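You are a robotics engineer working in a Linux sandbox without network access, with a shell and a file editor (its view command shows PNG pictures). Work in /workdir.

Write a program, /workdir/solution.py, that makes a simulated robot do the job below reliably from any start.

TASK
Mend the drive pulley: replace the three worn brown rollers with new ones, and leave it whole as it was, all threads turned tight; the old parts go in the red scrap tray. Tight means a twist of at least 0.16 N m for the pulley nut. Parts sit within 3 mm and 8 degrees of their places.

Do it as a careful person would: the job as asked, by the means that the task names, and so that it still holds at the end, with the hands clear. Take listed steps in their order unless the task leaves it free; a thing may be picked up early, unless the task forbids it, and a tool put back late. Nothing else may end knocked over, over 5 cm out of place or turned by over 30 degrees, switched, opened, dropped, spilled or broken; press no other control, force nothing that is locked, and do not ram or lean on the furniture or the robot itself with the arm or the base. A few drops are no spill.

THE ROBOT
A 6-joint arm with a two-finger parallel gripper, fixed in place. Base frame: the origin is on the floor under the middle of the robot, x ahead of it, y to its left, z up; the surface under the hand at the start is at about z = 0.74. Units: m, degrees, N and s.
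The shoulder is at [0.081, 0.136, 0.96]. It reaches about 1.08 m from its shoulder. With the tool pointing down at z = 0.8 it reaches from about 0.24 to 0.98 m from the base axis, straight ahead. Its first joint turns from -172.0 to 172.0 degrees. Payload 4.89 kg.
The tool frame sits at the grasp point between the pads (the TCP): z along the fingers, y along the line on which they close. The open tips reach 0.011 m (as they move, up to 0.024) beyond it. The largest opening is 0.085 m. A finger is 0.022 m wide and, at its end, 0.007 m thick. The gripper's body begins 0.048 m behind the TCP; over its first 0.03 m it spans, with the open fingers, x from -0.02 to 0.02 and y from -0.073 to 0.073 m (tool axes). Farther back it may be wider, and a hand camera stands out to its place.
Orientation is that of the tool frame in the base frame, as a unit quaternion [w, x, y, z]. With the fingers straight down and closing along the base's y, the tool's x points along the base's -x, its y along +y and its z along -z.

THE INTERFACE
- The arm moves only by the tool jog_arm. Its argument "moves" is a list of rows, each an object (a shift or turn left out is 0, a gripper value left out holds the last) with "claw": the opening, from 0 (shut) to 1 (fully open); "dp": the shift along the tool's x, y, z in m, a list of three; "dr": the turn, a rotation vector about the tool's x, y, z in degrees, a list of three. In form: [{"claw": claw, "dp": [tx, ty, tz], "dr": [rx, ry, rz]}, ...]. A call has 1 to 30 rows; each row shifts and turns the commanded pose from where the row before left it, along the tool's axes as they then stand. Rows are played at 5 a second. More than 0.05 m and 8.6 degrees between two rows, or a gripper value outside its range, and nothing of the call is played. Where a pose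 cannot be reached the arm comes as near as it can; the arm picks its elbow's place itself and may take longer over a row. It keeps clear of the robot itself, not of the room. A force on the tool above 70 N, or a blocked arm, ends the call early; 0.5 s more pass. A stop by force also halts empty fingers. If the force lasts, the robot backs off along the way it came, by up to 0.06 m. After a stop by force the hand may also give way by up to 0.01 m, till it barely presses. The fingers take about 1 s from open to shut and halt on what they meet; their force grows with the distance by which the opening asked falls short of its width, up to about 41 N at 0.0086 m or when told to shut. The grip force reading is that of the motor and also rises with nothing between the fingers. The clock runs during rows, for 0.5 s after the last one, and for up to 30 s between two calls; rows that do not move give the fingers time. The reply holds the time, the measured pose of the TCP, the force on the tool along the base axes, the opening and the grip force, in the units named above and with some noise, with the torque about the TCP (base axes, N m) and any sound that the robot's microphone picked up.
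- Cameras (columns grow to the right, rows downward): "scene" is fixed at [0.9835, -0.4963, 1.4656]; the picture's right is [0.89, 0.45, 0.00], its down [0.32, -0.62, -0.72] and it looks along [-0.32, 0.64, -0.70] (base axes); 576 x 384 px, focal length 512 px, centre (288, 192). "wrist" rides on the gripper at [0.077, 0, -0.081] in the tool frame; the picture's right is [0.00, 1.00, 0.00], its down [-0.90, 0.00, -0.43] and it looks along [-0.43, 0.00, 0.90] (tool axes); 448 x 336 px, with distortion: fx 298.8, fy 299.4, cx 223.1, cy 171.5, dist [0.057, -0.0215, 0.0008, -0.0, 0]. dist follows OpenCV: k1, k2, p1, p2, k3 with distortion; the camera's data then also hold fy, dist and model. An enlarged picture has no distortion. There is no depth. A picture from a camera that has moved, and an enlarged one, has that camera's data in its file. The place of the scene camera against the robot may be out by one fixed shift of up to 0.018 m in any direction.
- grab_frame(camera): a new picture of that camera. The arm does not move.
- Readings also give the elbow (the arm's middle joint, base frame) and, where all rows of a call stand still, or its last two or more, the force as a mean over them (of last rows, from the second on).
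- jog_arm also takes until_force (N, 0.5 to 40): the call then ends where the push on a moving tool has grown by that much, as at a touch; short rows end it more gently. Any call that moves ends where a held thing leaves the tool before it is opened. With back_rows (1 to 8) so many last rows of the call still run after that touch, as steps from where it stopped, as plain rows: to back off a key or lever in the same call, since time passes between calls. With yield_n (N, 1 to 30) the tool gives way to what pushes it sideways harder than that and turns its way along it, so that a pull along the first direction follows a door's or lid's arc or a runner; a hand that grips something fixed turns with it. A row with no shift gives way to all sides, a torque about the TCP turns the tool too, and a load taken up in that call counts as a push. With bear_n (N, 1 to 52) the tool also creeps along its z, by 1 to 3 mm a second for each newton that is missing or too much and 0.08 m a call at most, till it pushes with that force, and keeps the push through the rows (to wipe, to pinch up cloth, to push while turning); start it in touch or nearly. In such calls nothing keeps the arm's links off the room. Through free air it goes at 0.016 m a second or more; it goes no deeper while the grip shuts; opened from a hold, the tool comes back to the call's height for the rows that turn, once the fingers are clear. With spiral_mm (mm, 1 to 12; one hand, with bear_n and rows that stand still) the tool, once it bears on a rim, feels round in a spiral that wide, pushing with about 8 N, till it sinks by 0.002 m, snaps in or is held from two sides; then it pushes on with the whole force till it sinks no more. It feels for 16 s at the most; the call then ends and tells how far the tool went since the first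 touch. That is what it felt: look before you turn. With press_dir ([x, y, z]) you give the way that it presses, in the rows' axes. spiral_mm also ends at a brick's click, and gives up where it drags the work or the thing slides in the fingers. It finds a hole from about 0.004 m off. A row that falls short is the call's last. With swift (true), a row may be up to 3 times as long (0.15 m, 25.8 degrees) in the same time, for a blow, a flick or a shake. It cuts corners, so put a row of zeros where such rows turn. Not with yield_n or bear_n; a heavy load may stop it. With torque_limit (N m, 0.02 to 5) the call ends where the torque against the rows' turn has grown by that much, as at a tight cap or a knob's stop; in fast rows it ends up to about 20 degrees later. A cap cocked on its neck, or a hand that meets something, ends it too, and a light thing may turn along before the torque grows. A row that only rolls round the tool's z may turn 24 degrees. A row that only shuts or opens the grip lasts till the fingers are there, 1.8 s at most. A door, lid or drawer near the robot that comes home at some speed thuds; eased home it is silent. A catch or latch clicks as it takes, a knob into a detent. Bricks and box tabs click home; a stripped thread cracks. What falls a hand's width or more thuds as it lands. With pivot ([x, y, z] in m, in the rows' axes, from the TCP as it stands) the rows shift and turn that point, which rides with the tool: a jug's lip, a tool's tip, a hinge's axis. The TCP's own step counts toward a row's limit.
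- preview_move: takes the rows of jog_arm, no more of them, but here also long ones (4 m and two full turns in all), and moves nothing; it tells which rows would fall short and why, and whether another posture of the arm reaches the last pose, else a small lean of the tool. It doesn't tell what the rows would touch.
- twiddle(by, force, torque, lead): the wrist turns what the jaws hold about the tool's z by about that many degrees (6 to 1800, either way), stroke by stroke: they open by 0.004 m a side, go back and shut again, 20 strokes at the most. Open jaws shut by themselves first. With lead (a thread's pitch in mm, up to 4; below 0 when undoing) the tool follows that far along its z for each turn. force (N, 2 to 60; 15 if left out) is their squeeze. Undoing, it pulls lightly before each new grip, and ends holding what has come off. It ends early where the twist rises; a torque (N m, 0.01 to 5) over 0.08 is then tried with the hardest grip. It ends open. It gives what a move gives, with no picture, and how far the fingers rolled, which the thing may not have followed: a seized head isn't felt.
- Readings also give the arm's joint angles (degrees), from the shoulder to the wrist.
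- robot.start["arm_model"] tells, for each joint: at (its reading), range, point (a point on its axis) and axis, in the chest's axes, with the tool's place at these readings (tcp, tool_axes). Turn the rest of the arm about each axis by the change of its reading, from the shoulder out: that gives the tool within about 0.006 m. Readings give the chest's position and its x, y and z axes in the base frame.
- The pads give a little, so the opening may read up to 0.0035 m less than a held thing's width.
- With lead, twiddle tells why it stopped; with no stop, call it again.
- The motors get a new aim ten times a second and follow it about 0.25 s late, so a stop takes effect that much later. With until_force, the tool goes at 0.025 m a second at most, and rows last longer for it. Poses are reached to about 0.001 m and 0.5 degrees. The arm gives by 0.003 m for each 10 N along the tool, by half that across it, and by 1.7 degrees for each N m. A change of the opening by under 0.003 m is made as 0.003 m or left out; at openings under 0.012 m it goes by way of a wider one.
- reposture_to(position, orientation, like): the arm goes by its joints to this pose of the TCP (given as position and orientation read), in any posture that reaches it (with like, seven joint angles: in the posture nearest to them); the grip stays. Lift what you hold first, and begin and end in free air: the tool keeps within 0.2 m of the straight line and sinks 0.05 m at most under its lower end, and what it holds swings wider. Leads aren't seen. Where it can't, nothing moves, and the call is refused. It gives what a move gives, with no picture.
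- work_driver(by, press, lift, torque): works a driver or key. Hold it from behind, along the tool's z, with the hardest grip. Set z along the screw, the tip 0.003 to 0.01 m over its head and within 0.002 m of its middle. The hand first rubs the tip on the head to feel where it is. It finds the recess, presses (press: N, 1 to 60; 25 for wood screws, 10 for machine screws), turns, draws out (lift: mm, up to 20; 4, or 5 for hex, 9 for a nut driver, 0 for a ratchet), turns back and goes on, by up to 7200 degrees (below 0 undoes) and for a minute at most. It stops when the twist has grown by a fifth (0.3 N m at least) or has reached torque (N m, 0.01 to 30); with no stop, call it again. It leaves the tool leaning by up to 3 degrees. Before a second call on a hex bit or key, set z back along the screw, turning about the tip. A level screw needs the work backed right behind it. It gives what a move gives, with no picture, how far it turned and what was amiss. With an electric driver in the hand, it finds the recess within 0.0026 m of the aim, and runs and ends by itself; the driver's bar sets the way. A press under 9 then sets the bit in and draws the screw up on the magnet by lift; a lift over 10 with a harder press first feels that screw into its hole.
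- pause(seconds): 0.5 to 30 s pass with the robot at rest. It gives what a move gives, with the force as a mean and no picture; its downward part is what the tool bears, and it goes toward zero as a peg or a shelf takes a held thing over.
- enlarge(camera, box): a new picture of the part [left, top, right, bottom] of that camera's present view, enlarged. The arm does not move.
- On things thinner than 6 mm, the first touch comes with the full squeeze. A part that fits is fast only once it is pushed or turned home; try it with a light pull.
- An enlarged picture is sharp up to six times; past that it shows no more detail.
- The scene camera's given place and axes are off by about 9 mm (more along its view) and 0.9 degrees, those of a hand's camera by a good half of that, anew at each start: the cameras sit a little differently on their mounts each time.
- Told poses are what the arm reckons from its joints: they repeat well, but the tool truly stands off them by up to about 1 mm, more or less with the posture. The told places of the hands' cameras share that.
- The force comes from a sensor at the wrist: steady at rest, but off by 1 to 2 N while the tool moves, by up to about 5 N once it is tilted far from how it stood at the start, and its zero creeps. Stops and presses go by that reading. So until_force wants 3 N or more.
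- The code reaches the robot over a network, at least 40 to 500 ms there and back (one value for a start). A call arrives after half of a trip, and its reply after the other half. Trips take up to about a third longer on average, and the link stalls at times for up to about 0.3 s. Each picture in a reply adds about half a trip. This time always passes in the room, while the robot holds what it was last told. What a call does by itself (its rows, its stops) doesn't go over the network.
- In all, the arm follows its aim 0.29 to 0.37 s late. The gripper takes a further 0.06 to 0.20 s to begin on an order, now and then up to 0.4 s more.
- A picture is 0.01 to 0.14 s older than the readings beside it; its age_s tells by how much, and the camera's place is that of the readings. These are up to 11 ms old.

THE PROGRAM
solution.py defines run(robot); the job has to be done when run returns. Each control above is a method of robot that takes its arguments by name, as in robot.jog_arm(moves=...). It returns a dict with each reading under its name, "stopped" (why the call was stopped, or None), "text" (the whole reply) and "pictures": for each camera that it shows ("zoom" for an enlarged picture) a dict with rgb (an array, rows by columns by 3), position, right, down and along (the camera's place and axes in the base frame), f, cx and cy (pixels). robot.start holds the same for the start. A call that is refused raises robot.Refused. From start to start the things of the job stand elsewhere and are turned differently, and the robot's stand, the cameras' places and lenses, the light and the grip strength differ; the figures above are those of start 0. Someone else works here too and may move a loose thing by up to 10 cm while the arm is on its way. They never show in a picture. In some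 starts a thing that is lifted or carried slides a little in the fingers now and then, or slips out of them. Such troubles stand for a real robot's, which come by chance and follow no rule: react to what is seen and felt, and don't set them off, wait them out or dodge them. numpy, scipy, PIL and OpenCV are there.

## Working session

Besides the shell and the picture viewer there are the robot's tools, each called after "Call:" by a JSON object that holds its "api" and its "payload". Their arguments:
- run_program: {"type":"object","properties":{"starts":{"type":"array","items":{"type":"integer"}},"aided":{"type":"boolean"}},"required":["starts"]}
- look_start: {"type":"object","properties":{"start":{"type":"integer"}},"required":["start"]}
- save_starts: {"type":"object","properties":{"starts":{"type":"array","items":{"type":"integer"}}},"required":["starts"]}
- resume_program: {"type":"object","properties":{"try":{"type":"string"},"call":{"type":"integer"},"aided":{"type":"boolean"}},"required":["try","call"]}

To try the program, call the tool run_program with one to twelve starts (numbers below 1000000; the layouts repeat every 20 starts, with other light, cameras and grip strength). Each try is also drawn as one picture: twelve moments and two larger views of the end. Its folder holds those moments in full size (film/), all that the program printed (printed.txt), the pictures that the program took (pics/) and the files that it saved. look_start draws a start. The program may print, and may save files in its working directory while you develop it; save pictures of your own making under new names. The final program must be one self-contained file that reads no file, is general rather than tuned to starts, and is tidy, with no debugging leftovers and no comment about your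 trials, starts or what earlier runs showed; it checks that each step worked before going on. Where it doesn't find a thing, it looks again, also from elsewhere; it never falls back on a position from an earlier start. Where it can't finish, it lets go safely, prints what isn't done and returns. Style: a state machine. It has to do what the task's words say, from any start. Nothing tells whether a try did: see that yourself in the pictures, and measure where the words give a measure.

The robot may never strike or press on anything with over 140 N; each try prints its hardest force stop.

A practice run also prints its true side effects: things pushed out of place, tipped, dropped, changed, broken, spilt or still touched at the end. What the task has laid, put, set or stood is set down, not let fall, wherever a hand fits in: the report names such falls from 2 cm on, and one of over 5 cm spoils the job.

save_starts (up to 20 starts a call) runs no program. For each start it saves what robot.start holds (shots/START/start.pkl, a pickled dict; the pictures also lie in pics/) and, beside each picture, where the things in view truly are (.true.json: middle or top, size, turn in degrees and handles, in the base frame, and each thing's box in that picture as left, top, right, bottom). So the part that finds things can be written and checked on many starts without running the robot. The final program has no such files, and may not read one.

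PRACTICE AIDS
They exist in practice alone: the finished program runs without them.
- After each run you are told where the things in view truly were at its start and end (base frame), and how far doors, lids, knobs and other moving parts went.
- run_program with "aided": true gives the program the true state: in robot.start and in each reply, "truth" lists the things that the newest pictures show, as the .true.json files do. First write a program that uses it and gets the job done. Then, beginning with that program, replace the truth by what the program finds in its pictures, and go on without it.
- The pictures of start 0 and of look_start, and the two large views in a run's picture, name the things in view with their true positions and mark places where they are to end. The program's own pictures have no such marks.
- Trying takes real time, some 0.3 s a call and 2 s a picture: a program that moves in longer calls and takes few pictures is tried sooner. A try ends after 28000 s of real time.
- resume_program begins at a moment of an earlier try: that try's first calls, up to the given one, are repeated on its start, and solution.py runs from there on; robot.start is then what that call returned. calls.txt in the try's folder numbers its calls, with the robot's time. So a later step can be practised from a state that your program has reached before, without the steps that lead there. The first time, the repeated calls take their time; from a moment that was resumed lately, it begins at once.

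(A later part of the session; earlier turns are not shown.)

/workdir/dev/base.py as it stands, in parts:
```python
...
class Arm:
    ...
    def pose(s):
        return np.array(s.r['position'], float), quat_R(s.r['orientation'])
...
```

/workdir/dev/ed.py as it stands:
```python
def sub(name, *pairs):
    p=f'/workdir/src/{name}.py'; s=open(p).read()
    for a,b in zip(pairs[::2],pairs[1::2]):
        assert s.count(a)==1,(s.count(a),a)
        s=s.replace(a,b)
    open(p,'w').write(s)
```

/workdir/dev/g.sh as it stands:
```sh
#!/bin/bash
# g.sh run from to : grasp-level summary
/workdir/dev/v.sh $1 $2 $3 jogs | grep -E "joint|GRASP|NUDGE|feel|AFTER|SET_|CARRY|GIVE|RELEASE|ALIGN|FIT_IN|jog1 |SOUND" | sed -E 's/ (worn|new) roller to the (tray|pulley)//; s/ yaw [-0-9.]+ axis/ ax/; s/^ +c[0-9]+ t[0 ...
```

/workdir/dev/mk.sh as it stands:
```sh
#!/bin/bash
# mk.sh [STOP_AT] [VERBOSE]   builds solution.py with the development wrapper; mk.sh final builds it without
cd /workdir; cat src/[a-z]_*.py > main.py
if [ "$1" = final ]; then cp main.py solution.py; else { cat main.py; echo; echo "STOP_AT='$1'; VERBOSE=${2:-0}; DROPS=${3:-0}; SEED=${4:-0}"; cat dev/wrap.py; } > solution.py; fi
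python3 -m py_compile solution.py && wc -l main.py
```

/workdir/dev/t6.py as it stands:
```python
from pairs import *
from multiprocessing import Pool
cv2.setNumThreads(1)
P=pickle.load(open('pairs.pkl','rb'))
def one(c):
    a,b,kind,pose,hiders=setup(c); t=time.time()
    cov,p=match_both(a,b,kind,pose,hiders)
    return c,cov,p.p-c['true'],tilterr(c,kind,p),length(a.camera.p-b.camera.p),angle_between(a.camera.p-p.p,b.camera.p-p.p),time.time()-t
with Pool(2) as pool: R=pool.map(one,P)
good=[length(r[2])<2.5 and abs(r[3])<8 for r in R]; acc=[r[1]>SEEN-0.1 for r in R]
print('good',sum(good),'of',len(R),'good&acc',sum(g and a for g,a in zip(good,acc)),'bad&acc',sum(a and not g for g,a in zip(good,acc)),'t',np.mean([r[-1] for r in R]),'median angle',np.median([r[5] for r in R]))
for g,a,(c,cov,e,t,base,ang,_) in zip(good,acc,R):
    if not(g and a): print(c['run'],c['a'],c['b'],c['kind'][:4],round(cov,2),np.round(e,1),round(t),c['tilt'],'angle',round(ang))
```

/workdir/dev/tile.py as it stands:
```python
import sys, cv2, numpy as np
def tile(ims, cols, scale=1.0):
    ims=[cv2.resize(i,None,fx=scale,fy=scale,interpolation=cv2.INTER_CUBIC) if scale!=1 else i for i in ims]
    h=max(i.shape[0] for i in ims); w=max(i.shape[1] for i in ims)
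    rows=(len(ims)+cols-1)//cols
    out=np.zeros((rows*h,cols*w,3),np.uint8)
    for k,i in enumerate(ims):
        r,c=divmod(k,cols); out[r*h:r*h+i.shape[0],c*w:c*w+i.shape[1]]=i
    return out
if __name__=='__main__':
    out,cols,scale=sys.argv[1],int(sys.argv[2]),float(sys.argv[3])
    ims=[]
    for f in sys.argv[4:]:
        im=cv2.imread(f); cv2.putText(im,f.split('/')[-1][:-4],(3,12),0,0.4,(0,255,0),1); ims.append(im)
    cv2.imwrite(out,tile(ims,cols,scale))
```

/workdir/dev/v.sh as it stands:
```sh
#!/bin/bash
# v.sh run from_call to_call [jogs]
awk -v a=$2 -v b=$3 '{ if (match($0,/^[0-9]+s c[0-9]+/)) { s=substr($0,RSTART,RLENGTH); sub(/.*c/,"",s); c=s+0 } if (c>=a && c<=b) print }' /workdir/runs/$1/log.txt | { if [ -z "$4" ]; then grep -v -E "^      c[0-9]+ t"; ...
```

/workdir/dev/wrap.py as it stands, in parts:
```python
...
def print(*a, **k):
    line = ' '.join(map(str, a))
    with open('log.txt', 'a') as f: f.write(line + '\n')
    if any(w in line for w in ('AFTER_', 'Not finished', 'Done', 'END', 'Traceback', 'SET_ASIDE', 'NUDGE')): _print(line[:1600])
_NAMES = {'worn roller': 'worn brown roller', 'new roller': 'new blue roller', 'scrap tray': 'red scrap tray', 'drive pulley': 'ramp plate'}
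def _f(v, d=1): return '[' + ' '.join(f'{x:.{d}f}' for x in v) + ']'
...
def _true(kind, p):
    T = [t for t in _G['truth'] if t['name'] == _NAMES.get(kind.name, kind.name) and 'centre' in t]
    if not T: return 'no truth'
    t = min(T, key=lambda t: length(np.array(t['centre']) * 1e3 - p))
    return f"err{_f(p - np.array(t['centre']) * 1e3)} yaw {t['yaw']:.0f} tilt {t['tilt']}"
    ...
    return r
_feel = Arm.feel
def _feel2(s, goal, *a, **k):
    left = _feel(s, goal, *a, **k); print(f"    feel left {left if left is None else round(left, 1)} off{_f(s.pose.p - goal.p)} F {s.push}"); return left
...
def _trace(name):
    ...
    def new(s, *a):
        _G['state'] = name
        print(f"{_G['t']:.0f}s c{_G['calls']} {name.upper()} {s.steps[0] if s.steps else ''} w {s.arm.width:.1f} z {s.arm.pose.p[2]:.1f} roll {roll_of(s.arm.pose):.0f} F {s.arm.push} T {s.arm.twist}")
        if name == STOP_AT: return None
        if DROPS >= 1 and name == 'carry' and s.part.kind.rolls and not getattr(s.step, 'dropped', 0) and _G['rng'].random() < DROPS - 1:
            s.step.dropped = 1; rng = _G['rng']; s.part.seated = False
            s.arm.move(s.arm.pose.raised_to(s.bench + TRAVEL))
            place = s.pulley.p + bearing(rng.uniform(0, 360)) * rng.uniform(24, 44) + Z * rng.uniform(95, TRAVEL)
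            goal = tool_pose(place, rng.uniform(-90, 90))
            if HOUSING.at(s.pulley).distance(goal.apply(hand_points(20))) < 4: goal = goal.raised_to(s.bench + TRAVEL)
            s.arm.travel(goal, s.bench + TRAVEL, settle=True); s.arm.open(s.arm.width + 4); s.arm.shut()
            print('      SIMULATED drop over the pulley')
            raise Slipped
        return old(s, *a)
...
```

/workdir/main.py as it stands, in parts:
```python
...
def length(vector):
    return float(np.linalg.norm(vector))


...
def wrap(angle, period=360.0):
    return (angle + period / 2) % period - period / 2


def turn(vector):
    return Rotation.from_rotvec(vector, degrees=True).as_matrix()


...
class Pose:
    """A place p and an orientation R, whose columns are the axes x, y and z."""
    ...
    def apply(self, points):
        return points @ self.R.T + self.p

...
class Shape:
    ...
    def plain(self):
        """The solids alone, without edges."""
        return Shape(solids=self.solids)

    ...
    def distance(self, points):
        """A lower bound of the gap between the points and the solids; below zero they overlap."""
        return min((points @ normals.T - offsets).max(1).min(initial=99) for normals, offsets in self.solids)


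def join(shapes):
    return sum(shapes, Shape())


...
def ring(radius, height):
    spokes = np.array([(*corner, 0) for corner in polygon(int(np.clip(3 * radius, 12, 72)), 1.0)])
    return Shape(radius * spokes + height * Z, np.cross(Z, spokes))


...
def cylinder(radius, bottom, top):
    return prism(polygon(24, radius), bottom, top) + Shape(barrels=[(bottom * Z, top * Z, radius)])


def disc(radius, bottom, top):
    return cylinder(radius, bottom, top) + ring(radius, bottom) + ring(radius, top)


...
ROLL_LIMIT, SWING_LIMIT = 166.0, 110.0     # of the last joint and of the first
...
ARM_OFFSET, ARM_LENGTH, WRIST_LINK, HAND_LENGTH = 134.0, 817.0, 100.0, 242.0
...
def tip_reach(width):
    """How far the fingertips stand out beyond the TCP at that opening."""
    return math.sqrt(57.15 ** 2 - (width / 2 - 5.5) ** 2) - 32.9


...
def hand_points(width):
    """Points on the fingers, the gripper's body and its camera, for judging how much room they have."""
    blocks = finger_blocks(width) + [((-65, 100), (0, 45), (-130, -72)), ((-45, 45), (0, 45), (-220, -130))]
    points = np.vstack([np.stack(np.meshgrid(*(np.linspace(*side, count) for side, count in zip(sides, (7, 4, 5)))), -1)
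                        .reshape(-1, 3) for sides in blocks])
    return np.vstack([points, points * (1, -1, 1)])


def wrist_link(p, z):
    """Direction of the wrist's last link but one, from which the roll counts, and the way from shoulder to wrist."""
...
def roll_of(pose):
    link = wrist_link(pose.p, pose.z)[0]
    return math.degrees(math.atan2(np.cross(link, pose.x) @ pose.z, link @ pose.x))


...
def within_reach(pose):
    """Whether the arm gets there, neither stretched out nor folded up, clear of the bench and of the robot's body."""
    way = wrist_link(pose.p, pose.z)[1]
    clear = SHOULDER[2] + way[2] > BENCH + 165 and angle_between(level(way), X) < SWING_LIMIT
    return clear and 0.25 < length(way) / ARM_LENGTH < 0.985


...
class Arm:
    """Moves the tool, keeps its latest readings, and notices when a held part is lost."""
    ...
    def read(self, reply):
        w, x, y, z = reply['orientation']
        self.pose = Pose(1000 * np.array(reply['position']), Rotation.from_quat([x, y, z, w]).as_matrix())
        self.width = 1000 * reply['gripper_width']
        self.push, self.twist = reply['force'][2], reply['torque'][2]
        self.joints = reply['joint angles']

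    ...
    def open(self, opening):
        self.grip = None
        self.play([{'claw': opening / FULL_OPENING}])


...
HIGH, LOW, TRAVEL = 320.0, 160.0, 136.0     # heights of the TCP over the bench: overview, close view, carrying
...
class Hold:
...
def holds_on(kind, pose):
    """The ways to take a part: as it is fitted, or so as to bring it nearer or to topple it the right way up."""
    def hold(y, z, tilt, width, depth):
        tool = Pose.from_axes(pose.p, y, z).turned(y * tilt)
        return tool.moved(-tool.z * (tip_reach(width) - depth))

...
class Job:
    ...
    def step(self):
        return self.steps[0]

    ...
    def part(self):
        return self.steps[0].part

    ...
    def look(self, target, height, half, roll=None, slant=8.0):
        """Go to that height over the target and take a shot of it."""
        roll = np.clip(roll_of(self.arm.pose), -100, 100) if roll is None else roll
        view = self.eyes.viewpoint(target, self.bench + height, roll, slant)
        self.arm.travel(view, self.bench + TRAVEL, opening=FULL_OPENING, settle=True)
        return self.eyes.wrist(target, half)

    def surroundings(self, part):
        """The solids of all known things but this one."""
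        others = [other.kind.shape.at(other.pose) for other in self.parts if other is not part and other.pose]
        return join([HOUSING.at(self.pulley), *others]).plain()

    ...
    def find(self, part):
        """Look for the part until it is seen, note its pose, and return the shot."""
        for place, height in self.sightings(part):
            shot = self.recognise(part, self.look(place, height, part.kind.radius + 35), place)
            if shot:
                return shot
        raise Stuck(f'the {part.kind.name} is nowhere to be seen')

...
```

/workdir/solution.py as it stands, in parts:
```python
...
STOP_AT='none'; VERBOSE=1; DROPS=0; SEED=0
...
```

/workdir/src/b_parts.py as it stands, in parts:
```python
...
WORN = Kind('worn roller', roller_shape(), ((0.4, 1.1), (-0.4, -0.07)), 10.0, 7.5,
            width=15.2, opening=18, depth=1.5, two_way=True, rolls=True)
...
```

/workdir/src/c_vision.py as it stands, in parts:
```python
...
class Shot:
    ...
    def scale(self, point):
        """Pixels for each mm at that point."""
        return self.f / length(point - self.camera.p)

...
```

```bash
cd /workdir/dev; export OMP_NUM_THREADS=1 OPENBLAS_NUM_THREADS=1; time python3 t6.py
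```

```text
good 78 of 95 good&acc 76 bad&acc 13 t 4.659477123461271 median angle 23.10429763749008
027_start117 244 247 spac 0.25 [ 28.1 -19.8  11.9] 89 0 angle 56
028_start58125 224 226 ramp 0.05 [40.4 16.4 -0. ] 0 0 angle 22
028_start71937 205 207 worn 0.62 [0.1 2.3 1.4] -2 90 angle 26
028_start71937 224 226 worn 0.6 [ 0.8 -0.1 -6. ] -1 90 angle 14
028_start71937 231 233 worn 0.34 [0.4 1.3 2.1] -1 90 angle 60
028_start71937 240 242 worn 0.68 [0.1 1.  2.7] -1 90 angle 20
028_start71937 322 324 new  0.61 [ 1.1  0.2 -2.7] -3 90 angle 17
028_start99259 263 265 new  0.82 [0.2 3.1 4.5] 0 90 angle 12
029_start120 136 138 worn 0.53 [-0.3 -0.9  0. ] -4 66 angle 62
029_start120 142 144 worn 0.65 [ 0.1 -1.4 -2.4] -4 66 angle 23
029_start121 131 133 worn 0.6 [-1.7 -0.6  6.8] 6 96 angle 5
029_start121 136 138 worn 0.53 [-1.8 -0.8  6.8] 5 96 angle 5
029_start121 141 143 worn 0.72 [-0.6 -0.2  5.9] -1 96 angle 5
029_start122 131 134 worn 0.63 [-0.9 -1.8  4.5] 15 110 angle 20
029_start123 122 124 worn 0.74 [-0.3  1.3  3.7] 0 47 angle 23
029_start123 159 161 worn 0.69 [-0.5  1.6  2. ] -1 32 angle 28
029_start125 204 206 worn 0.6 [-2.3 -0.1  1.4] 10 102 angle 19
029_start125 209 211 worn 0.47 [-6.2  3.4  8.3] 11 102 angle 21
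029_start125 249 251 worn 0.57 [-4.1 -0.1  5.7] 0 90 angle 23
real	3m57.247s
user	7m12.799s
sys	0m10.279s
```

```bash
cd /workdir/dev; cat > e7.py <<'E'
from ed import sub
sub('b_parts',
'''    bush = join(ring(6.8, end) + ring(3.9, end) for end in (-7.45, 7.45))
    return disc(10.0, -6.4, 6.4) + cylinder(9.15, -7.3, 7.3).plain() + ring(9.15, -7.3) + ring(9.15, 7.3) + bush
''',
'''    ends = join(ring(9.45, end) + ring(6.8, end) + ring(3.9, end) for end in (-7.4, 7.4))
    return cylinder(10.0, -7.4, 7.4) + ends
''')
sub('c_vision','< 0.7 * self.scale(pose.p), 1)','< self.scale(pose.p), 1)')
E
python3 e7.py; export OMP_NUM_THREADS=1 OPENBLAS_NUM_THREADS=1; python3 reg.py | grep roller; python3 t6.py
```

```text
check new roller               n 39 cov min 0.61 med 0.88 | xy rms 1.11 max 2.3 z mean -0.13 sd 0.48
check white roller             n 39 cov min 0.77 med 0.95 | xy rms 0.93 max 2.4 z mean -0.13 sd 0.48
first new roller               n 40 cov min 0.78 med 0.91 | xy rms 1.15 max 3.0 z mean -4.46 sd 1.34
pair new roller                n 40 cov min 0.81 med 0.92 | xy rms 0.91 max 2.3 z mean -0.87 sd 0.73
release new roller pulley      n 39 cov min 0.75 med 0.96 | xy rms 0.78 max 1.4 z mean -0.54 sd 0.78
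release worn roller tray       n 41 cov min 0.72 med 0.89 | xy rms 0.91 max 1.8 z mean -0.11 sd 0.59
seated worn roller             n 43 cov min 0.83 med 1.00 | xy rms 0.83 max 1.7 z mean -0.14 sd 0.47
good 79 of 95 good&acc 78 bad&acc 14 t 1.9211475447604531 median angle 23.118894621529904
027_start117 244 247 spac 0.24 [ 28.1 -19.8  11.9] 90 0 angle 56
028_start58125 224 226 ramp 0.05 [40.4 16.4 -0. ] 0 0 angle 22
028_start71937 224 226 worn 0.83 [ 0.  -0.  -5.8] 0 90 angle 15
028_start71937 240 242 worn 0.81 [0.3 0.5 2.5] -2 90 angle 20
028_start71937 322 324 new  0.83 [ 1.2 -0.3 -2.8] -5 90 angle 17
029_start120 136 138 worn 0.53 [ 0.9 -1.7 -0.8] -3 66 angle 62
029_start120 142 144 worn 0.62 [ 2.7 -2.8 -8.8] 9 66 angle 22
029_start121 136 138 worn 0.62 [-1.5 -0.8  8.3] 4 96 angle 5
029_start121 141 143 worn 0.72 [-1.9 -0.8  5.3] 3 96 angle 5
029_start123 122 124 worn 0.62 [-0.6  1.6  3.6] -1 47 angle 23
029_start123 159 161 worn 0.65 [-0.6  2.   2. ] -2 32 angle 28
029_start123 168 171 worn 0.58 [-0.6 -0.7 -3.1] -1 32 angle 19
029_start125 142 144 worn 0.56 [ 0.3 -2.4  6.9] 3 110 angle 27
029_start125 183 186 worn 0.66 [-0.5 -0.5 -1. ] 9 116 angle 37
029_start125 189 191 worn 0.67 [ 0.8 -2.3  4.2] 5 116 angle 27
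029_start125 204 206 worn 0.82 [-0.5 -1.1 -1.2] 9 102 angle 19
029_start125 209 211 worn 0.66 [-2.5 -0.3  0.7] 11 102 angle 20
```

```bash
cd /workdir/dev; cat > e8.py <<'E'
from ed import sub
sub('e_job',
'''    def find(self, part):''','''    def find(self, part, roll=None):''',
'''self.look(place, height, part.kind.radius + 35), place)''','''self.look(place, height, part.kind.radius + 35, roll), place)''',
'''        part = self.part
        if not part.seated:
            self.first_shot = self.find(part)
            if self.arm.pose.p[2] > self.bench + HIGH - 10:     # seen from afar only
                self.first_shot = self.find(part)
''',
'''        part, roll = self.part, (-100, None, 100)[self.step.tries % 3]      # each try looks from another side
        if not part.seated:
            self.first_shot = self.find(part, roll)
            if self.arm.pose.p[2] > self.bench + HIGH - 10:     # seen from afar only
                self.first_shot = self.find(part, roll)
''',
'len(self.step.misses) % 2 == 0','len(self.step.misses) % 3 == 0')
E
python3 e8.py; ./v.sh 029_start124 241 300 | tail -8; cat > t8.py <<'E'
from lib import *
for p in ([874,-652,747.5],[850,-620,747.5],[800,-650,747.5]):
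  for R in (np.eye(3),turn(Y*90),turn(Z*55)@turn(Y*90),turn(Z*-35)@turn(Y*90)):
    H=list(holds_on(WORN,Pose(p,R))); ok=[h for h in H if abs(roll_of(h.tool))<ROLL_LIMIT and within_reach(h.tool)]
    print(p,round(np.hypot(*p[:2])),len(H),len(ok),round(min(length(wrist_link(h.tool.p,h.tool.z)[1])/ARM_LENGTH for h in H),3))
E
python3 t8.py
```

```text
    s260 worn roller cov 0.92 at[875.3 -652.0 747.1] yaw -0.0 axis[0.01 -0.01 1.00] err[1.3 -0.0 0.1] yaw 96 tilt 0
    s262 worn roller cov 0.92 at[874.8 -651.7 747.1] yaw -0.4 axis[0.01 -0.01 1.00] err[0.8 0.3 0.1] yaw 96 tilt 0
505s c262 APPROACH worn roller to the tray w 85.1 z 875.6 roll -3
505s c262 GIVE_UP worn roller to the tray w 85.1 z 875.6 roll -3
Not finished: the hand has no room to bring the worn roller to the tray.
Stages not done: change the rollers; close the pulley and tighten its nut
Steps left of the first of them: worn roller to the tray; worn roller to the tray; new roller to the pulley; new roller to the pulley; new roller to t
END t 506.5 bench 739.72 calls 263
[874, -652, 747.5] 1090 24 0 0.956
[874, -652, 747.5] 1090 16 0 1.044
[874, -652, 747.5] 1090 16 0 1.005
[874, -652, 747.5] 1090 16 0 1.017
[850, -620, 747.5] 1052 24 2 0.908
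[850, -620, 747.5] 1052 16 0 0.995
[850, -620, 747.5] 1052 16 1 0.957
[850, -620, 747.5] 1052 16 1 0.969
[800, -650, 747.5] 1031 24 3 0.885
[800, -650, 747.5] 1031 16 4 0.976
[800, -650, 747.5] 1031 16 2 0.933
[800, -650, 747.5] 1031 16 2 0.945
```

```bash
cd /workdir; python3 - <<'E'
s=open('/workdir/dev/wrap.py').read()
s=s.replace("_feel = Arm.feel\n","""_both = match_both
def match_both(first, second, kind, pose, hiders):
    global print
    keep = print; print = lambda *a, **k: None
    try: c, r = _both(first, second, kind, pose, hiders)
    finally: print = keep
    print(f"    joint at{_f(r.p)} yaw {r.yaw:.1f} axis{_f(r.z, 2)} {_true(kind, r.p)} cov {c:.2f}\\n    s{first.n} first")
    return c, r
_feel = Arm.feel
""")
s=s.replace("""        if name == STOP_AT: return None
""","""        if name == STOP_AT or STOP_AT == 'closing' and len(s.stages) == 1: return None
        if name == 'grasp' and s.hold.cost: print(f"    feel hold cost {s.hold.cost:.0f} room {s.surroundings(s.part).distance(s.hold.tool.apply(hand_points(s.hold.opening))):.1f} w {s.hold.width:.1f} depth {(s.hold.tool.p + s.hold.tool.z * tip_reach(s.hold.width) - s.part.pose.p) @ s.hold.tool.z:.1f}")
""")
s=s.replace("('AFTER_', 'Not finished', 'Done', 'END', 'Traceback', 'SET_ASIDE', 'NUDGE')","('AFTER_BUMP', 'Not finished', 'Done', 'END', 'Traceback', 'NUDGE') + (('AFTER_SLIP', 'SET_ASIDE') if DROPS < 1 else ())")
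open('/workdir/dev/wrap.py','w').write(s)
E
dev/mk.sh closing 1 1.8 2
```

```text
1640 main.py
```

Call:
{"api": "run_program", "payload": {"starts": [120,121,122,123,124,125], "aided": true}}

```text
start 120: the program ran to its end; ended at 878 s after 393 calls; force stops 1, the hardest at 70 N; side effects: none; picture: runs/032_start120/film.png
truly, at the start (base frame, m): new blue roller middle [0.526, 0.21, 0.756], turned -140.0 degrees; new blue roller middle [0.554, 0.176, 0.756], turned -140.0 degrees; new blue roller middle [0.582, 0.142, 0.756], turned -140.0 degrees; ramp plate middle [0.647, 0.053, 0.804], turned -45.0 degrees; spacer ring middle [0.647, 0.053, 0.817], turned -45.0 degrees; pulley nut middle [0.647, 0.053, 0.829], turned -45.0 degrees; red scrap tray top [0.77, -0.112, 0.744], turned -29.0 degrees; red scrap tray middle [0.77, -0.112, 0.754], turned -29.0 degrees
truly, at the end (base frame, m): new blue roller middle [0.526, 0.21, 0.756], turned -140.0 degrees; new blue roller middle [0.676, 0.081, 0.788], turned -71.0 degrees; new blue roller middle [0.669, 0.031, 0.786], turned -44.0 degrees; white roller middle [0.677, 0.061, 0.786], turned 15.0 degrees; white roller middle [0.625, 0.074, 0.786], turned 135.0 degrees; white roller middle [0.639, 0.024, 0.786], turned -105.0 degrees; ramp plate middle [0.81, 0.038, 0.747], turned -33.0 degrees; spacer ring middle [0.738, 0.167, 0.746], turned -30.0 degrees; pulley nut middle [0.524, 0.095, 0.746], turned 30.0 degrees; worn brown roller middle [0.737, -0.121, 0.754], turned 18.0 degrees; worn brown roller middle [0.755, -0.085, 0.754], turned 60.0 degrees; worn brown roller middle [0.789, -0.144, 0.754], turned -120.0 degrees; red scrap tray top [0.77, -0.112, 0.744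], turned -29.0 degrees; roller board middle [0.623, 0.233, 0.745], turned -50.0 degrees; drive pulley leaflet middle [0.962, 0.378, 0.873], turned -35.0 degrees; brass thumb nut middle [0.477, 0.34, 0.764], turned -45.0 degrees
264s c119 AFTER_BUMP worn roller to the tray w 0.0 z 873.3 roll -45 F -0.3 T 0.0
293s c131 AFTER_BUMP worn roller to the tray w 28.9 z 837.7 roll 2 F -0.3 T 0.04
746s c343 AFTER_BUMP new roller to the pulley w 17.5 z 818.4 roll 56 F -0.4 T 0.06
Not finished: too many tries at bringing the new roller to the pulley.
END t 877.6 bench 740.02 calls 393

start 121: the program ran to its end; ended at 430 s after 225 calls; force stops 0; side effects: none; picture: runs/032_start121/film.png
truly, at the start (base frame, m): new blue roller middle [0.752, -0.333, 0.756], turned 180.0 degrees; new blue roller middle [0.751, -0.377, 0.756], turned 180.0 degrees; new blue roller middle [0.751, -0.421, 0.756], turned 180.0 degrees; ramp plate middle [0.645, -0.52, 0.804], turned -90.0 degrees; spacer ring middle [0.645, -0.52, 0.817], turned -90.0 degrees; pulley nut middle [0.645, -0.52, 0.829], turned -90.0 degrees; red scrap tray top [0.738, -0.659, 0.744], turned -90.0 degrees; brass thumb nut middle [0.728, -0.147, 0.764], turned -90.0 degrees; brass thumb nut middle [0.728, -0.097, 0.764], turned -90.0 degrees; brass thumb nut middle [0.728, -0.197, 0.764], turned -90.0 degrees; brass thumb nut middle [0.778, -0.097, 0.764], turned -90.0 degrees; pressure gauge middle [0.821, -0.13, 0.77], turned -90.0 degrees; nut board middle [0.773, -0.146, 0.748], turned -90.0 degrees; yellow air inlet middle [0.821, -0.19, 0.766], turned -90.0 degrees
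truly, at the end (base frame, m): new blue roller middle [0.752, -0.333, 0.756], turned 180.0 degrees; new blue roller middle [0.751, -0.377, 0.756], turned 180.0 degrees; new blue roller middle [0.751, -0.421, 0.756], turned 180.0 degrees; white roller middle [0.672, -0.535, 0.786], turned -30.0 degrees; white roller middle [0.645, -0.489, 0.786], turned 90.0 degrees; white roller middle [0.619, -0.535, 0.786], turned -150.0 degrees; ramp plate middle [0.63, -0.358, 0.747], turned -59.0 degrees; spacer ring middle [0.596, -0.654, 0.746], turned -45.0 degrees; pulley nut middle [0.57, -0.436, 0.746], turned -30.0 degrees; worn brown roller middle [0.645, -0.551, 0.786], turned -90.0 degrees; worn brown roller middle [0.72, -0.628, 0.754], turned -120.0 degrees; worn brown roller middle [0.474, -0.787, 0.75], turned 92.0 degrees; red scrap tray top [0.738, -0.659, 0.744], turned -90.0 degrees; roller board middle [0.841, -0.377, 0.745], turned -90.0 degrees; red scrap tray middle [0.738, -0.659, 0.754], turned -90.0 degrees; brass thumb nut middle [0.728, -0.197, 0.764], turned -90.0 degrees
Not finished: the worn roller is nowhere to be seen.
END t 429.6 bench 739.92 calls 225

start 122: the program ran to its end; ended at 733 s after 372 calls; force stops 0; side effects: none; picture: runs/032_start122/film.png
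truly, at the start (base frame, m): new blue roller middle [0.557, -0.354, 0.756], turned -176.0 degrees; new blue roller middle [0.56, -0.398, 0.756], turned -176.0 degrees; new blue roller middle [0.563, -0.442, 0.756], turned -176.0 degrees; white roller middle [0.518, -0.585, 0.786], turned -150.0 degrees; ramp plate middle [0.545, -0.57, 0.804], turned -90.0 degrees; spacer ring middle [0.545, -0.57, 0.817], turned -90.0 degrees; pulley nut middle [0.545, -0.57, 0.829], turned -90.0 degrees; red scrap tray top [0.596, -0.742, 0.744], turned -117.0 degrees
truly, at the end (base frame, m): new blue roller middle [0.545, -0.6, 0.786], turned 90.0 degrees; new blue roller middle [0.518, -0.554, 0.786], turned 151.0 degrees; new blue roller middle [0.572, -0.555, 0.786], turned 30.0 degrees; white roller middle [0.573, -0.585, 0.786], turned -30.0 degrees; white roller middle [0.545, -0.539, 0.786], turned 90.0 degrees; white roller middle [0.519, -0.585, 0.786], turned -150.0 degrees; ramp plate middle [0.704, -0.531, 0.747], turned -89.0 degrees; spacer ring middle [0.491, -0.45, 0.746], turned -87.0 degrees; pulley nut middle [0.498, -0.702, 0.746], turned -30.0 degrees; worn brown roller middle [0.565, -0.764, 0.754], turned 90.0 degrees; worn brown roller middle [0.595, -0.705, 0.754], turned -60.0 degrees; worn brown roller middle [0.581, -0.732, 0.754], turned 90.0 degrees; red scrap tray top [0.596, -0.742, 0.744], turned -117.0 degrees; red scrap tray middle [0.596, -0.742, 0.754], turned -117.0 degrees; roller board middle [0.649, -0.391, 0.745], turned -86.0 degrees; brass thumb nut middle [0.628, -0.247, 0.764], turned -90.0 degrees
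363s c174 AFTER_BUMP worn roller to the tray w 25.0 z 849.0 roll 38 F 0.2 T -0.02
END t 733.0 bench 739.92 calls 372

start 123: the program ran to its end; ended at 781 s after 275 calls; force stops 0; side effects: none; picture: runs/032_start123/film.png
truly, at the start (base frame, m): new blue roller middle [0.591, -0.255, 0.756], turned -180.0 degrees; new blue roller middle [0.591, -0.299, 0.756], turned -180.0 degrees; new blue roller middle [0.591, -0.343, 0.756], turned -180.0 degrees; white roller middle [0.468, -0.435, 0.786], turned -150.0 degrees; ramp plate middle [0.495, -0.42, 0.804], turned -90.0 degrees; spacer ring middle [0.495, -0.42, 0.817], turned -90.0 degrees; pulley nut middle [0.495, -0.42, 0.829], turned -90.0 degrees; worn brown roller middle [0.495, -0.451, 0.786], turned -90.0 degrees; red scrap tray top [0.541, -0.564, 0.744], turned -74.0 degrees; red scrap tray middle [0.541, -0.564, 0.754], turned -74.0 degrees
truly, at the end (base frame, m): new blue roller middle [0.591, -0.255, 0.756], turned -180.0 degrees; new blue roller middle [0.591, -0.299, 0.756], turned -180.0 degrees; new blue roller middle [0.591, -0.343, 0.756], turned -180.0 degrees; white roller middle [0.522, -0.435, 0.786], turned -30.0 degrees; white roller middle [0.495, -0.389, 0.786], turned 90.0 degrees; white roller middle [0.468, -0.435, 0.786], turned -150.0 degrees; ramp plate middle [0.479, -0.258, 0.747], turned -90.0 degrees; spacer ring middle [0.636, -0.447, 0.746], turned -90.0 degrees; pulley nut middle [0.642, -0.516, 0.746], turned -30.0 degrees; worn brown roller middle [0.495, -0.451, 0.786], turned -89.0 degrees; worn brown roller middle [0.477, -0.456, 0.787], turned 88.0 degrees; worn brown roller middle [0.468, -0.404, 0.786], turned 150.0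 degrees; red scrap tray top [0.541, -0.564, 0.744], turned -74.0 degrees; red scrap tray middle [0.541, -0.564, 0.754], turned -74.0 degrees; roller board middle [0.681, -0.299, 0.745], turned -90.0 degrees; brass thumb nut middle [0.578, -0.097, 0.764], turned -90.0 degrees
450s c167 NUDGE worn roller to the tray w 24.1 z 856.6 roll -53 F 0.0 T -0.05
554s c201 NUDGE worn roller to the tray w 26.8 z 849.9 roll -41 F 0.1 T -0.05
703s c248 NUDGE worn roller to the tray w 24.1 z 855.7 roll -53 F 0.1 T -0.01
Not finished: too many tries at bringing the worn roller to the tray.
END t 781.0 bench 740.42 calls 275

start 124: the program ran to its end; ended at 434 s after 201 calls; force stops 0; side effects: none; picture: runs/032_start124/film.png
truly, at the start (base frame, m): new blue roller middle [0.708, -0.349, 0.756], turned 149.0 degrees; new blue roller middle [0.685, -0.386, 0.756], turned 149.0 degrees; new blue roller middle [0.662, -0.424, 0.756], turned 149.0 degrees; ramp plate middle [0.645, -0.57, 0.804], turned -90.0 degrees; spacer ring middle [0.645, -0.57, 0.817], turned -90.0 degrees; pulley nut middle [0.645, -0.57, 0.829], turned -90.0 degrees; red scrap tray top [0.617, -0.768, 0.744], turned -68.0 degrees; brass thumb nut middle [0.728, -0.147, 0.764], turned -90.0 degrees; brass thumb nut middle [0.728, -0.197, 0.764], turned -90.0 degrees; brass thumb nut middle [0.778, -0.147, 0.764], turned -90.0 degrees; brass thumb nut middle [0.728, -0.247, 0.764], turned -90.0 degrees; pressure gauge middle [0.821, -0.18, 0.77], turned -90.0 degrees; nut board middle [0.773, -0.196, 0.748], turned -90.0 degrees
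truly, at the end (base frame, m): new blue roller middle [0.708, -0.349, 0.756], turned 149.0 degrees; new blue roller middle [0.685, -0.386, 0.756], turned 149.0 degrees; new blue roller middle [0.662, -0.424, 0.756], turned 149.0 degrees; white roller middle [0.672, -0.585, 0.786], turned -31.0 degrees; white roller middle [0.646, -0.538, 0.786], turned 90.0 degrees; white roller middle [0.618, -0.585, 0.786], turned -150.0 degrees; ramp plate middle [0.594, -0.351, 0.747], turned -93.0 degrees; spacer ring middle [0.582, -0.462, 0.746], turned -90.0 degrees; pulley nut middle [0.63, -0.459, 0.746], turned -31.0 degrees; worn brown roller middle [0.829, -0.696, 0.747], turned 152.0 degrees; worn brown roller middle [0.591, -0.75, 0.751], turned -178.0 degrees; worn brown roller middle [0.624, -0.732, 0.751], turned 38.0 degrees; red scrap tray top [0.617, -0.768, 0.744], turned -68.0 degrees; red scrap tray middle [0.617, -0.768, 0.754], turned -68.0 degrees; roller board middle [0.762, -0.433, 0.745], turned -121.0 degrees; brass thumb nut middle [0.728, -0.247, 0.764], turned -90.0 degrees
Not finished: the hand has no room to bring the worn roller to the tray.
END t 434.3 bench 739.82 calls 201

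start 125: the program ran to its end; ended at 734 s after 334 calls; force stops 0; side effects: vr worn1 was dropped, not set down; picture: runs/032_start125/film.png
truly, at the start (base frame, m): new blue roller middle [0.568, -0.173, 0.756], turned 163.0 degrees; new blue roller middle [0.555, -0.215, 0.756], turned 163.0 degrees; new blue roller middle [0.542, -0.257, 0.756], turned 163.0 degrees; ramp plate middle [0.545, -0.37, 0.804], turned -90.0 degrees; spacer ring middle [0.545, -0.37, 0.817], turned -90.0 degrees; pulley nut middle [0.545, -0.37, 0.829], turned -90.0 degrees; red scrap tray top [0.479, -0.52, 0.744], turned -54.0 degrees
truly, at the end (base frame, m): new blue roller middle [0.519, -0.354, 0.786], turned 150.0 degrees; new blue roller middle [0.572, -0.355, 0.786], turned 30.0 degrees; new blue roller middle [0.519, -0.385, 0.788], turned -128.0 degrees; white roller middle [0.572, -0.385, 0.786], turned -30.0 degrees; white roller middle [0.545, -0.338, 0.786], turned 90.0 degrees; white roller middle [0.448, -0.506, 0.754], turned 120.0 degrees; ramp plate middle [0.704, -0.413, 0.747], turned -60.0 degrees; spacer ring middle [0.605, -0.502, 0.746], turned -89.0 degrees; pulley nut middle [0.56, -0.486, 0.746], turned -30.0 degrees; worn brown roller middle [0.48, -0.552, 0.751], turned 81.0 degrees; worn brown roller middle [0.675, -0.332, 0.747], turned -165.0 degrees; worn brown roller middle [0.477, -0.487, 0.754], turned -120.0 degrees; red scrap tray top [0.479, -0.52, 0.744], turned -54.0 degrees; pressure gauge middle [0.721, 0.02, 0.77], turned -90.0 degrees; yellow air inlet middle [0.721, -0.04, 0.766], turned -90.0 degrees; blue test plate middle [0.822, 0.007, 0.754], turned -90.0 degrees
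Not finished: the new roller is nowhere to be seen.
END t 734.1 bench 739.82 calls 334
```

```bash
cd /workdir; for s in 120 121 122 ; do echo "== $s"; dev/g.sh 032_start$s 108 500 | grep -v "RELEASE\|FIT_IN\|ALIGN\|SET_DOWN" | cut -c1-150; done
```

```text
== 120

249s c111 GRASP w 17.5 z 860.6 roll 35 | feel left None | w 14.9
255s c114 CARRY w 14.9 z 808.4 roll 36 | w 18.9 | w 0.0
262s c118 AFTER_SLIP w 0.0 z 838.0 roll -45 | w 0.0
264s c119 AFTER_BUMP w 0.0 z 873.3 roll -45 | w 0.0
 joint at[617.8 90.7 797.6] ax[0.38 -0.40 0.83] err[0.8 -0.3 1.6] yaw 80 tilt 31 cov 0.85
274s c125 GRASP w 24.3 z 858.0 roll -56 | feel hold cost 820 room 3.2 w 24.9 depth 1.5 | feel left None | w 5.9 | w 28.9 | w 28.9
293s c131 AFTER_BUMP w 28.9 z 837.7 roll 2 | w 28.9
 joint at[618.6 91.3 796.4] ax[0.26 -0.33 0.91] err[0.6 -0.7 -0.6] yaw 67 tilt 25 cov 0.84
302s c137 GRASP w 29.7 z 855.9 roll 129 | feel hold cost 379 room 0.8 w 20.0 depth 1.5 | feel left None | w 23.2 | w 29.2 | w 28.9 | w 28.9
 joint at[620.3 92.7 796.5] ax[0.34 -0.44 0.83] err[0.3 -0.3 -0.5] yaw 68 tilt 32 cov 0.88
328s c148 GRASP w 28.9 z 841.1 roll 10 | feel hold cost 871 room 2.4 w 24.9 depth 1.5 | feel left None | w 24.8
337s c151 CARRY w 24.8 z 815.2 roll 7
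359s c163 GRASP w 18.4 z 860.0 roll -80 | feel left None | w 14.9
366s c166 CARRY w 14.9 z 808.8 roll -80 | w 18.9 | w 0.0
373s c170 AFTER_SLIP w 0.0 z 876.9 roll 28
 joint at[656.7 82.4 789.3] ax[0.06 -0.93 0.36] err[-0.3 -0.6 -0.7] yaw 70 tilt 112 cov 0.82
383s c175 GRASP w 24.3 z 860.3 roll 80 | feel hold cost 646 room 0.5 w 20.1 depth -1.0 | feel left None | w 20.0
392s c178 CARRY w 20.0 z 814.1 roll 81
417s c192 GRASP w 17.5 z 860.0 roll -24 | feel left None | w 14.9
424s c195 CARRY w 14.9 z 808.5 roll -24 | w 18.9 | w 0.0
431s c199 AFTER_SLIP w 0.0 z 845.2 roll -55 | w 0.0
 joint at[645.6 79.4 792.9] ax[-0.58 0.81 -0.02] err[0.6 -0.6 -0.1] yaw -144 tilt 90 cov 0.94
441s c205 GRASP w 24.3 z 859.4 roll 54 | feel hold cost 771 room 0.5 w 20.0 depth -1.0 | feel left None | w 19.2
453s c208 CARRY w 19.2 z 817.8 roll 53
 joint at[582.8 141.6 756.0] ax[-0.63 0.78 -0.05] err[0.8 -0.4 0.0] yaw -140 tilt 90 cov 0.93
484s c226 GRASP w 23.5 z 803.3 roll -39 | feel left None | w 15.1
490s c229 CARRY w 15.1 z 778.7 roll -37 | w 18.9 | w 0.0
497s c233 AFTER_SLIP w 0.0 z 874.9 roll 55
 joint at[670.8 -37.4 747.5] ax[0.02 0.00 1.00] err[-0.2 -0.4 0.5] yaw -102 tilt 0 cov 0.95
513s c244 GRASP w 28.9 z 792.3 roll -54 | feel hold cost 408 room 13.2 w 20.0 depth 1.5 | feel left 5.5 | w 28.9
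 joint at[671.1 -37.0 747.6] ax[0.01 0.01 1.00] err[0.1 -0.0 0.6] yaw -102 tilt 0 cov 0.97
527s c253 GRASP w 29.2 z 794.8 roll -54 | feel hold cost 407 room 1.3 w 20.0 depth 1.5 | feel left 9.4 | w 29.2
 joint at[671.2 -37.4 747.5] ax[0.00 0.02 1.00] err[0.2 -0.4 0.5] yaw -102 tilt 0 cov 0.96
539s c261 GRASP w 28.9 z 795.8 roll -119 | feel hold cost 407 room 9.8 w 20.0 depth 1.5 | feel left None | w 20.0
546s c264 CARRY w 20.0 z 768.4 roll -118
 joint at[810.3 161.2 750.2] ax[-0.52 0.85 -0.05] err[0.3 0.2 0.2] yaw 31 tilt 90 cov 0.95
568s c276 GRASP w 23.5 z 802.7 roll -29 | feel left None | w 15.7
574s c279 CARRY w 15.7 z 773.0 roll -29
 joint at[554.6 175.7 756.0] ax[-0.64 0.77 -0.01] err[0.6 -0.3 -0.0] yaw -140 tilt 90 cov 0.83
600s c294 GRASP w 24.0 z 802.7 roll -34 | feel left None | w 14.9
604s c296 CARRY w 14.9 z 778.6 roll -35 | w 18.9 | w 0.0
612s c300 AFTER_SLIP w 0.0 z 838.2 roll -24 | w 0.0
 joint at[673.7 81.0 788.2] ax[0.50 -0.14 0.86] err[0.7 -0.0 1.2] yaw -61 tilt 30 cov 0.94
621s c306 GRASP w 24.3 z 858.7 roll 6 | feel hold cost 934 room -0.5 w 24.7 depth 1.5 | feel left 3.3 | w 1.9 | w 28.9 | w 28.9 | w 28.9
 joint at[675.0 81.8 787.4] ax[0.51 -0.12 0.85] err[-0.0 -0.2 0.4] yaw -56 tilt 26 cov 0.77
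667s c317 GRASP w 24.3 z 856.6 roll 33 | feel hold cost 825 room -0.6 w 20.4 depth -3.5 | feel left 4.7 | w 0.0 | w 24.8 | w 24.8 | w 24.8
 joint at[676.3 82.3 786.6] ax[0.41 -0.11 0.90] err[0.3 -0.7 -0.4] yaw -53 tilt 25 cov 0.86
698s c328 GRASP w 24.8 z 856.1 roll 52 | feel hold cost 789 room -0.3 w 20.5 depth -3.5 | feel left 3.4 | w 19.7
715s c331 CARRY w 19.7 z 815.1 roll 51
717s c332 AFTER_SLIP w 0.0 z 878.6 roll 50
 joint at[677.0 82.2 786.9] ax[0.39 -0.16 0.91] err[-0.0 0.2 -0.1] yaw -62 tilt 23 cov 0.82
726s c337 GRASP w 24.3 z 856.9 roll 63 | feel hold cost 779 room -0.2 w 20.4 depth -3.5 | w 24.3 | feel left None | w 21.3
744s c341 CARRY w 21.3 z 813.0 roll 56 | w 17.5
746s c343 AFTER_BUMP w 17.5 z 818.4 roll 56
748s c344 CARRY w 17.5 z 875.5 roll 56
756s c347 CARRY w 17.5 z 773.5 roll -1
766s c351 CARRY w 17.5 z 772.9 roll 3
777s c355 CARRY w 17.5 z 772.7 roll 11
788s c359 CARRY w 17.5 z 773.2 roll 1
798s c363 CARRY w 17.5 z 773.6 roll -9
809s c367 CARRY w 17.5 z 773.0 roll 6
820s c371 CARRY w 17.5 z 773.3 roll 17
831s c375 CARRY w 17.5 z 773.1 roll -0
843s c379 CARRY w 17.5 z 773.1 roll -0
854s c383 CARRY w 17.5 z 772.5 roll 11
866s c387 GIVE_UP w 17.5 z 773.3 roll 6
866s c387 CARRY new roller to the mat w 17.5 z 773.3 roll 6 | feel left None | w 26.5
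== 121

261s c122 GRASP w 17.9 z 860.6 roll -79 | feel left None | w 14.7
267s c125 CARRY w 14.7 z 808.4 roll -79 | w 18.9 | w 0.0
275s c129 AFTER_SLIP w 0.0 z 869.3 roll 88
 joint at[672.3 -505.0 784.7] ax[-0.47 0.88 -0.07] err[0.3 -2.0 -1.3] yaw -150 tilt 90 cov 0.81
285s c134 GRASP w 24.3 z 860.3 roll 13 | feel hold cost 1005 room 0.0 w 19.6 depth -3.5 | feel left None | w 16.6
307s c138 CARRY w 16.6 z 812.6 roll 96
327s c150 GRASP w 17.9 z 860.5 roll -21 | feel left None | w 14.7
333s c153 CARRY w 14.7 z 809.0 roll -22 | w 18.9 | w 0.0
340s c157 AFTER_SLIP w 0.0 z 856.3 roll -78
427s c224 GIVE_UP w 85.1 z 1059.8 roll 100 | w 85.1
== 122

242s c111 GRASP w 17.5 z 860.9 roll -87 | feel left None | w 14.8
248s c114 CARRY w 14.8 z 809.6 roll -87 | w 18.7 | w 0.0
255s c118 AFTER_SLIP w 0.0 z 866.8 roll 24
 joint at[563.1 -543.8 793.1] ax[1.00 0.06 -0.00] err[0.1 0.2 0.1] yaw -87 tilt 90 cov 0.81
262s c123 GRASP w 19.1 z 860.4 roll 30 | feel hold cost 660 room 0.9 w 15.1 depth -3.5 | feel left None | w 14.8
270s c126 CARRY w 14.8 z 820.6 roll 29
289s c138 GRASP w 17.9 z 861.0 roll -30 | feel left None | w 15.2
295s c141 CARRY w 15.2 z 808.6 roll -31
316s c153 GRASP w 17.9 z 860.7 roll 29 | feel left None | w 14.8
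322s c156 CARRY w 14.8 z 808.7 roll 30 | w 18.7 | w 0.0
329s c160 AFTER_SLIP w 0.0 z 836.3 roll 56 | w 0.0
 joint at[586.8 -567.5 787.3] ax[0.23 -0.44 0.87] err[-0.2 -0.5 0.3] yaw 167 tilt 29 cov 0.85
338s c167 GRASP w 29.3 z 854.8 roll 71 | feel hold cost 842 room 0.1 w 20.8 depth -3.5 | w 29.3 | feel left None | w 0.0 | w 25.0 | w 25.0
363s c174 AFTER_BUMP w 25.0 z 849.0 roll 38 | w 25.0
 joint at[584.1 -568.9 789.4] ax[0.64 -0.52 0.56] err[-0.9 0.1 1.4] yaw -178 tilt 54 cov 0.91
373s c181 GRASP w 29.6 z 859.6 roll -27 | feel hold cost 948 room 0.8 w 22.2 depth 1.5 | feel left None | w 15.2
395s c185 CARRY w 15.2 z 813.6 roll -94
 joint at[563.3 -441.3 755.1] ax[-0.05 1.00 -0.02] err[0.3 0.7 -0.9] yaw -176 tilt 90 cov 0.86
427s c202 GRASP w 23.8 z 803.0 roll -55 | feel left None | w 15.2
433s c205 CARRY w 15.2 z 778.0 roll -56 | w 18.7 | w 0.0
440s c209 AFTER_SLIP w 0.0 z 862.8 roll -13
 joint at[543.8 -600.8 789.1] ax[0.72 0.18 0.68] err[-0.2 0.2 1.1] yaw 131 tilt 134 cov 0.96
454s c214 GRASP w 24.6 z 855.8 roll -81 | feel hold cost 788 room -0.2 w 20.3 depth -3.5 | feel left None | w 19.9
464s c217 CARRY w 19.9 z 816.1 roll -81
 joint at[473.3 -661.6 747.7] ax[-0.01 -0.02 1.00] err[0.3 0.4 0.7] yaw 49 tilt 180 cov 0.96
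484s c229 GRASP w 28.5 z 791.1 roll 24 | feel hold cost 407 room 2.7 w 20.0 depth 1.5 | feel left None | w 19.9
490s c232 CARRY w 19.9 z 767.9 roll 23
 joint at[470.2 -667.8 749.1] ax[0.52 0.85 -0.04] err[0.2 0.2 -0.9] yaw -30 tilt 90 cov 1.00
508s c244 GRASP w 24.2 z 801.1 roll -37 | feel left None | w 15.2
514s c247 CARRY w 15.2 z 772.3 roll -37
 joint at[559.7 -397.4 755.8] ax[-0.10 0.99 0.04] err[-0.3 0.6 -0.2] yaw -176 tilt 90 cov 0.89
538s c262 GRASP w 24.2 z 802.4 roll -54 | feel left None | w 15.2
542s c264 CARRY w 15.2 z 778.3 roll -57 | w 18.7 | w 0.0
549s c268 AFTER_SLIP w 0.0 z 874.5 roll 42
 joint at[518.9 -554.0 788.1] ax[-0.13 -0.71 0.69] err[-0.1 0.0 0.1] yaw -78 tilt 45 cov 0.91
559s c273 GRASP w 25.0 z 858.9 roll 20 | feel hold cost 837 room -0.4 w 20.6 depth -3.5 | feel left 1.8 | w 19.1
571s c276 CARRY w 19.1 z 816.8 roll 19
 joint at[615.8 -473.0 747.8] ax[0.01 -0.02 1.00] err[-0.2 0.0 0.8] yaw -66 tilt 0 cov 0.95
590s c288 GRASP w 29.3 z 791.6 roll 10 | feel hold cost 406 room 16.8 w 20.0 depth 1.5 | feel left 4.5 | w 29.3
 joint at[616.1 -473.0 747.7] ax[0.00 -0.02 1.00] err[0.1 0.0 0.7] yaw -66 tilt 0 cov 0.95
602s c296 GRASP w 29.3 z 795.2 roll 43 | feel hold cost 406 room 26.2 w 20.0 depth 1.5 | feel left None | w 19.9
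609s c299 CARRY w 19.9 z 767.9 roll 42
 joint at[625.4 -483.8 749.5] ax[1.00 -0.03 -0.03] err[-0.6 0.2 -0.5] yaw 89 tilt 90 cov 0.97
631s c311 GRASP w 24.2 z 803.7 roll 41 | feel left None | w 15.2
638s c314 CARRY w 15.2 z 771.8 roll 41
 joint at[556.7 -353.4 755.7] ax[-0.07 1.00 0.02] err[-0.3 0.6 -0.3] yaw -176 tilt 90 cov 0.97
664s c332 GRASP w 24.2 z 805.8 roll -51 | feel left None | w 14.8
670s c335 CARRY w 14.8 z 778.6 roll -53 | w 18.7 | w 0.0
678s c339 AFTER_SLIP w 0.0 z 856.9 roll 66
 joint at[561.5 -598.0 792.9] ax[0.74 -0.45 0.50] err[0.5 0.0 -1.1] yaw 50 tilt 120 cov 0.86
686s c344 GRASP w 23.8 z 859.9 roll -31 | feel hold cost 796 room 0.9 w 20.0 depth -3.5 | feel left None | w 19.5
694s c347 CARRY w 19.5 z 821.0 roll -29
 joint at[472.2 -489.7 749.9] ax[-0.51 0.86 0.01] err[0.2 0.3 -0.1] yaw 31 tilt 90 cov 1.00
714s c359 GRASP w 23.8 z 803.6 roll 87 | feel left None | w 14.8
719s c362 CARRY w 14.8 z 772.5 roll 87
```

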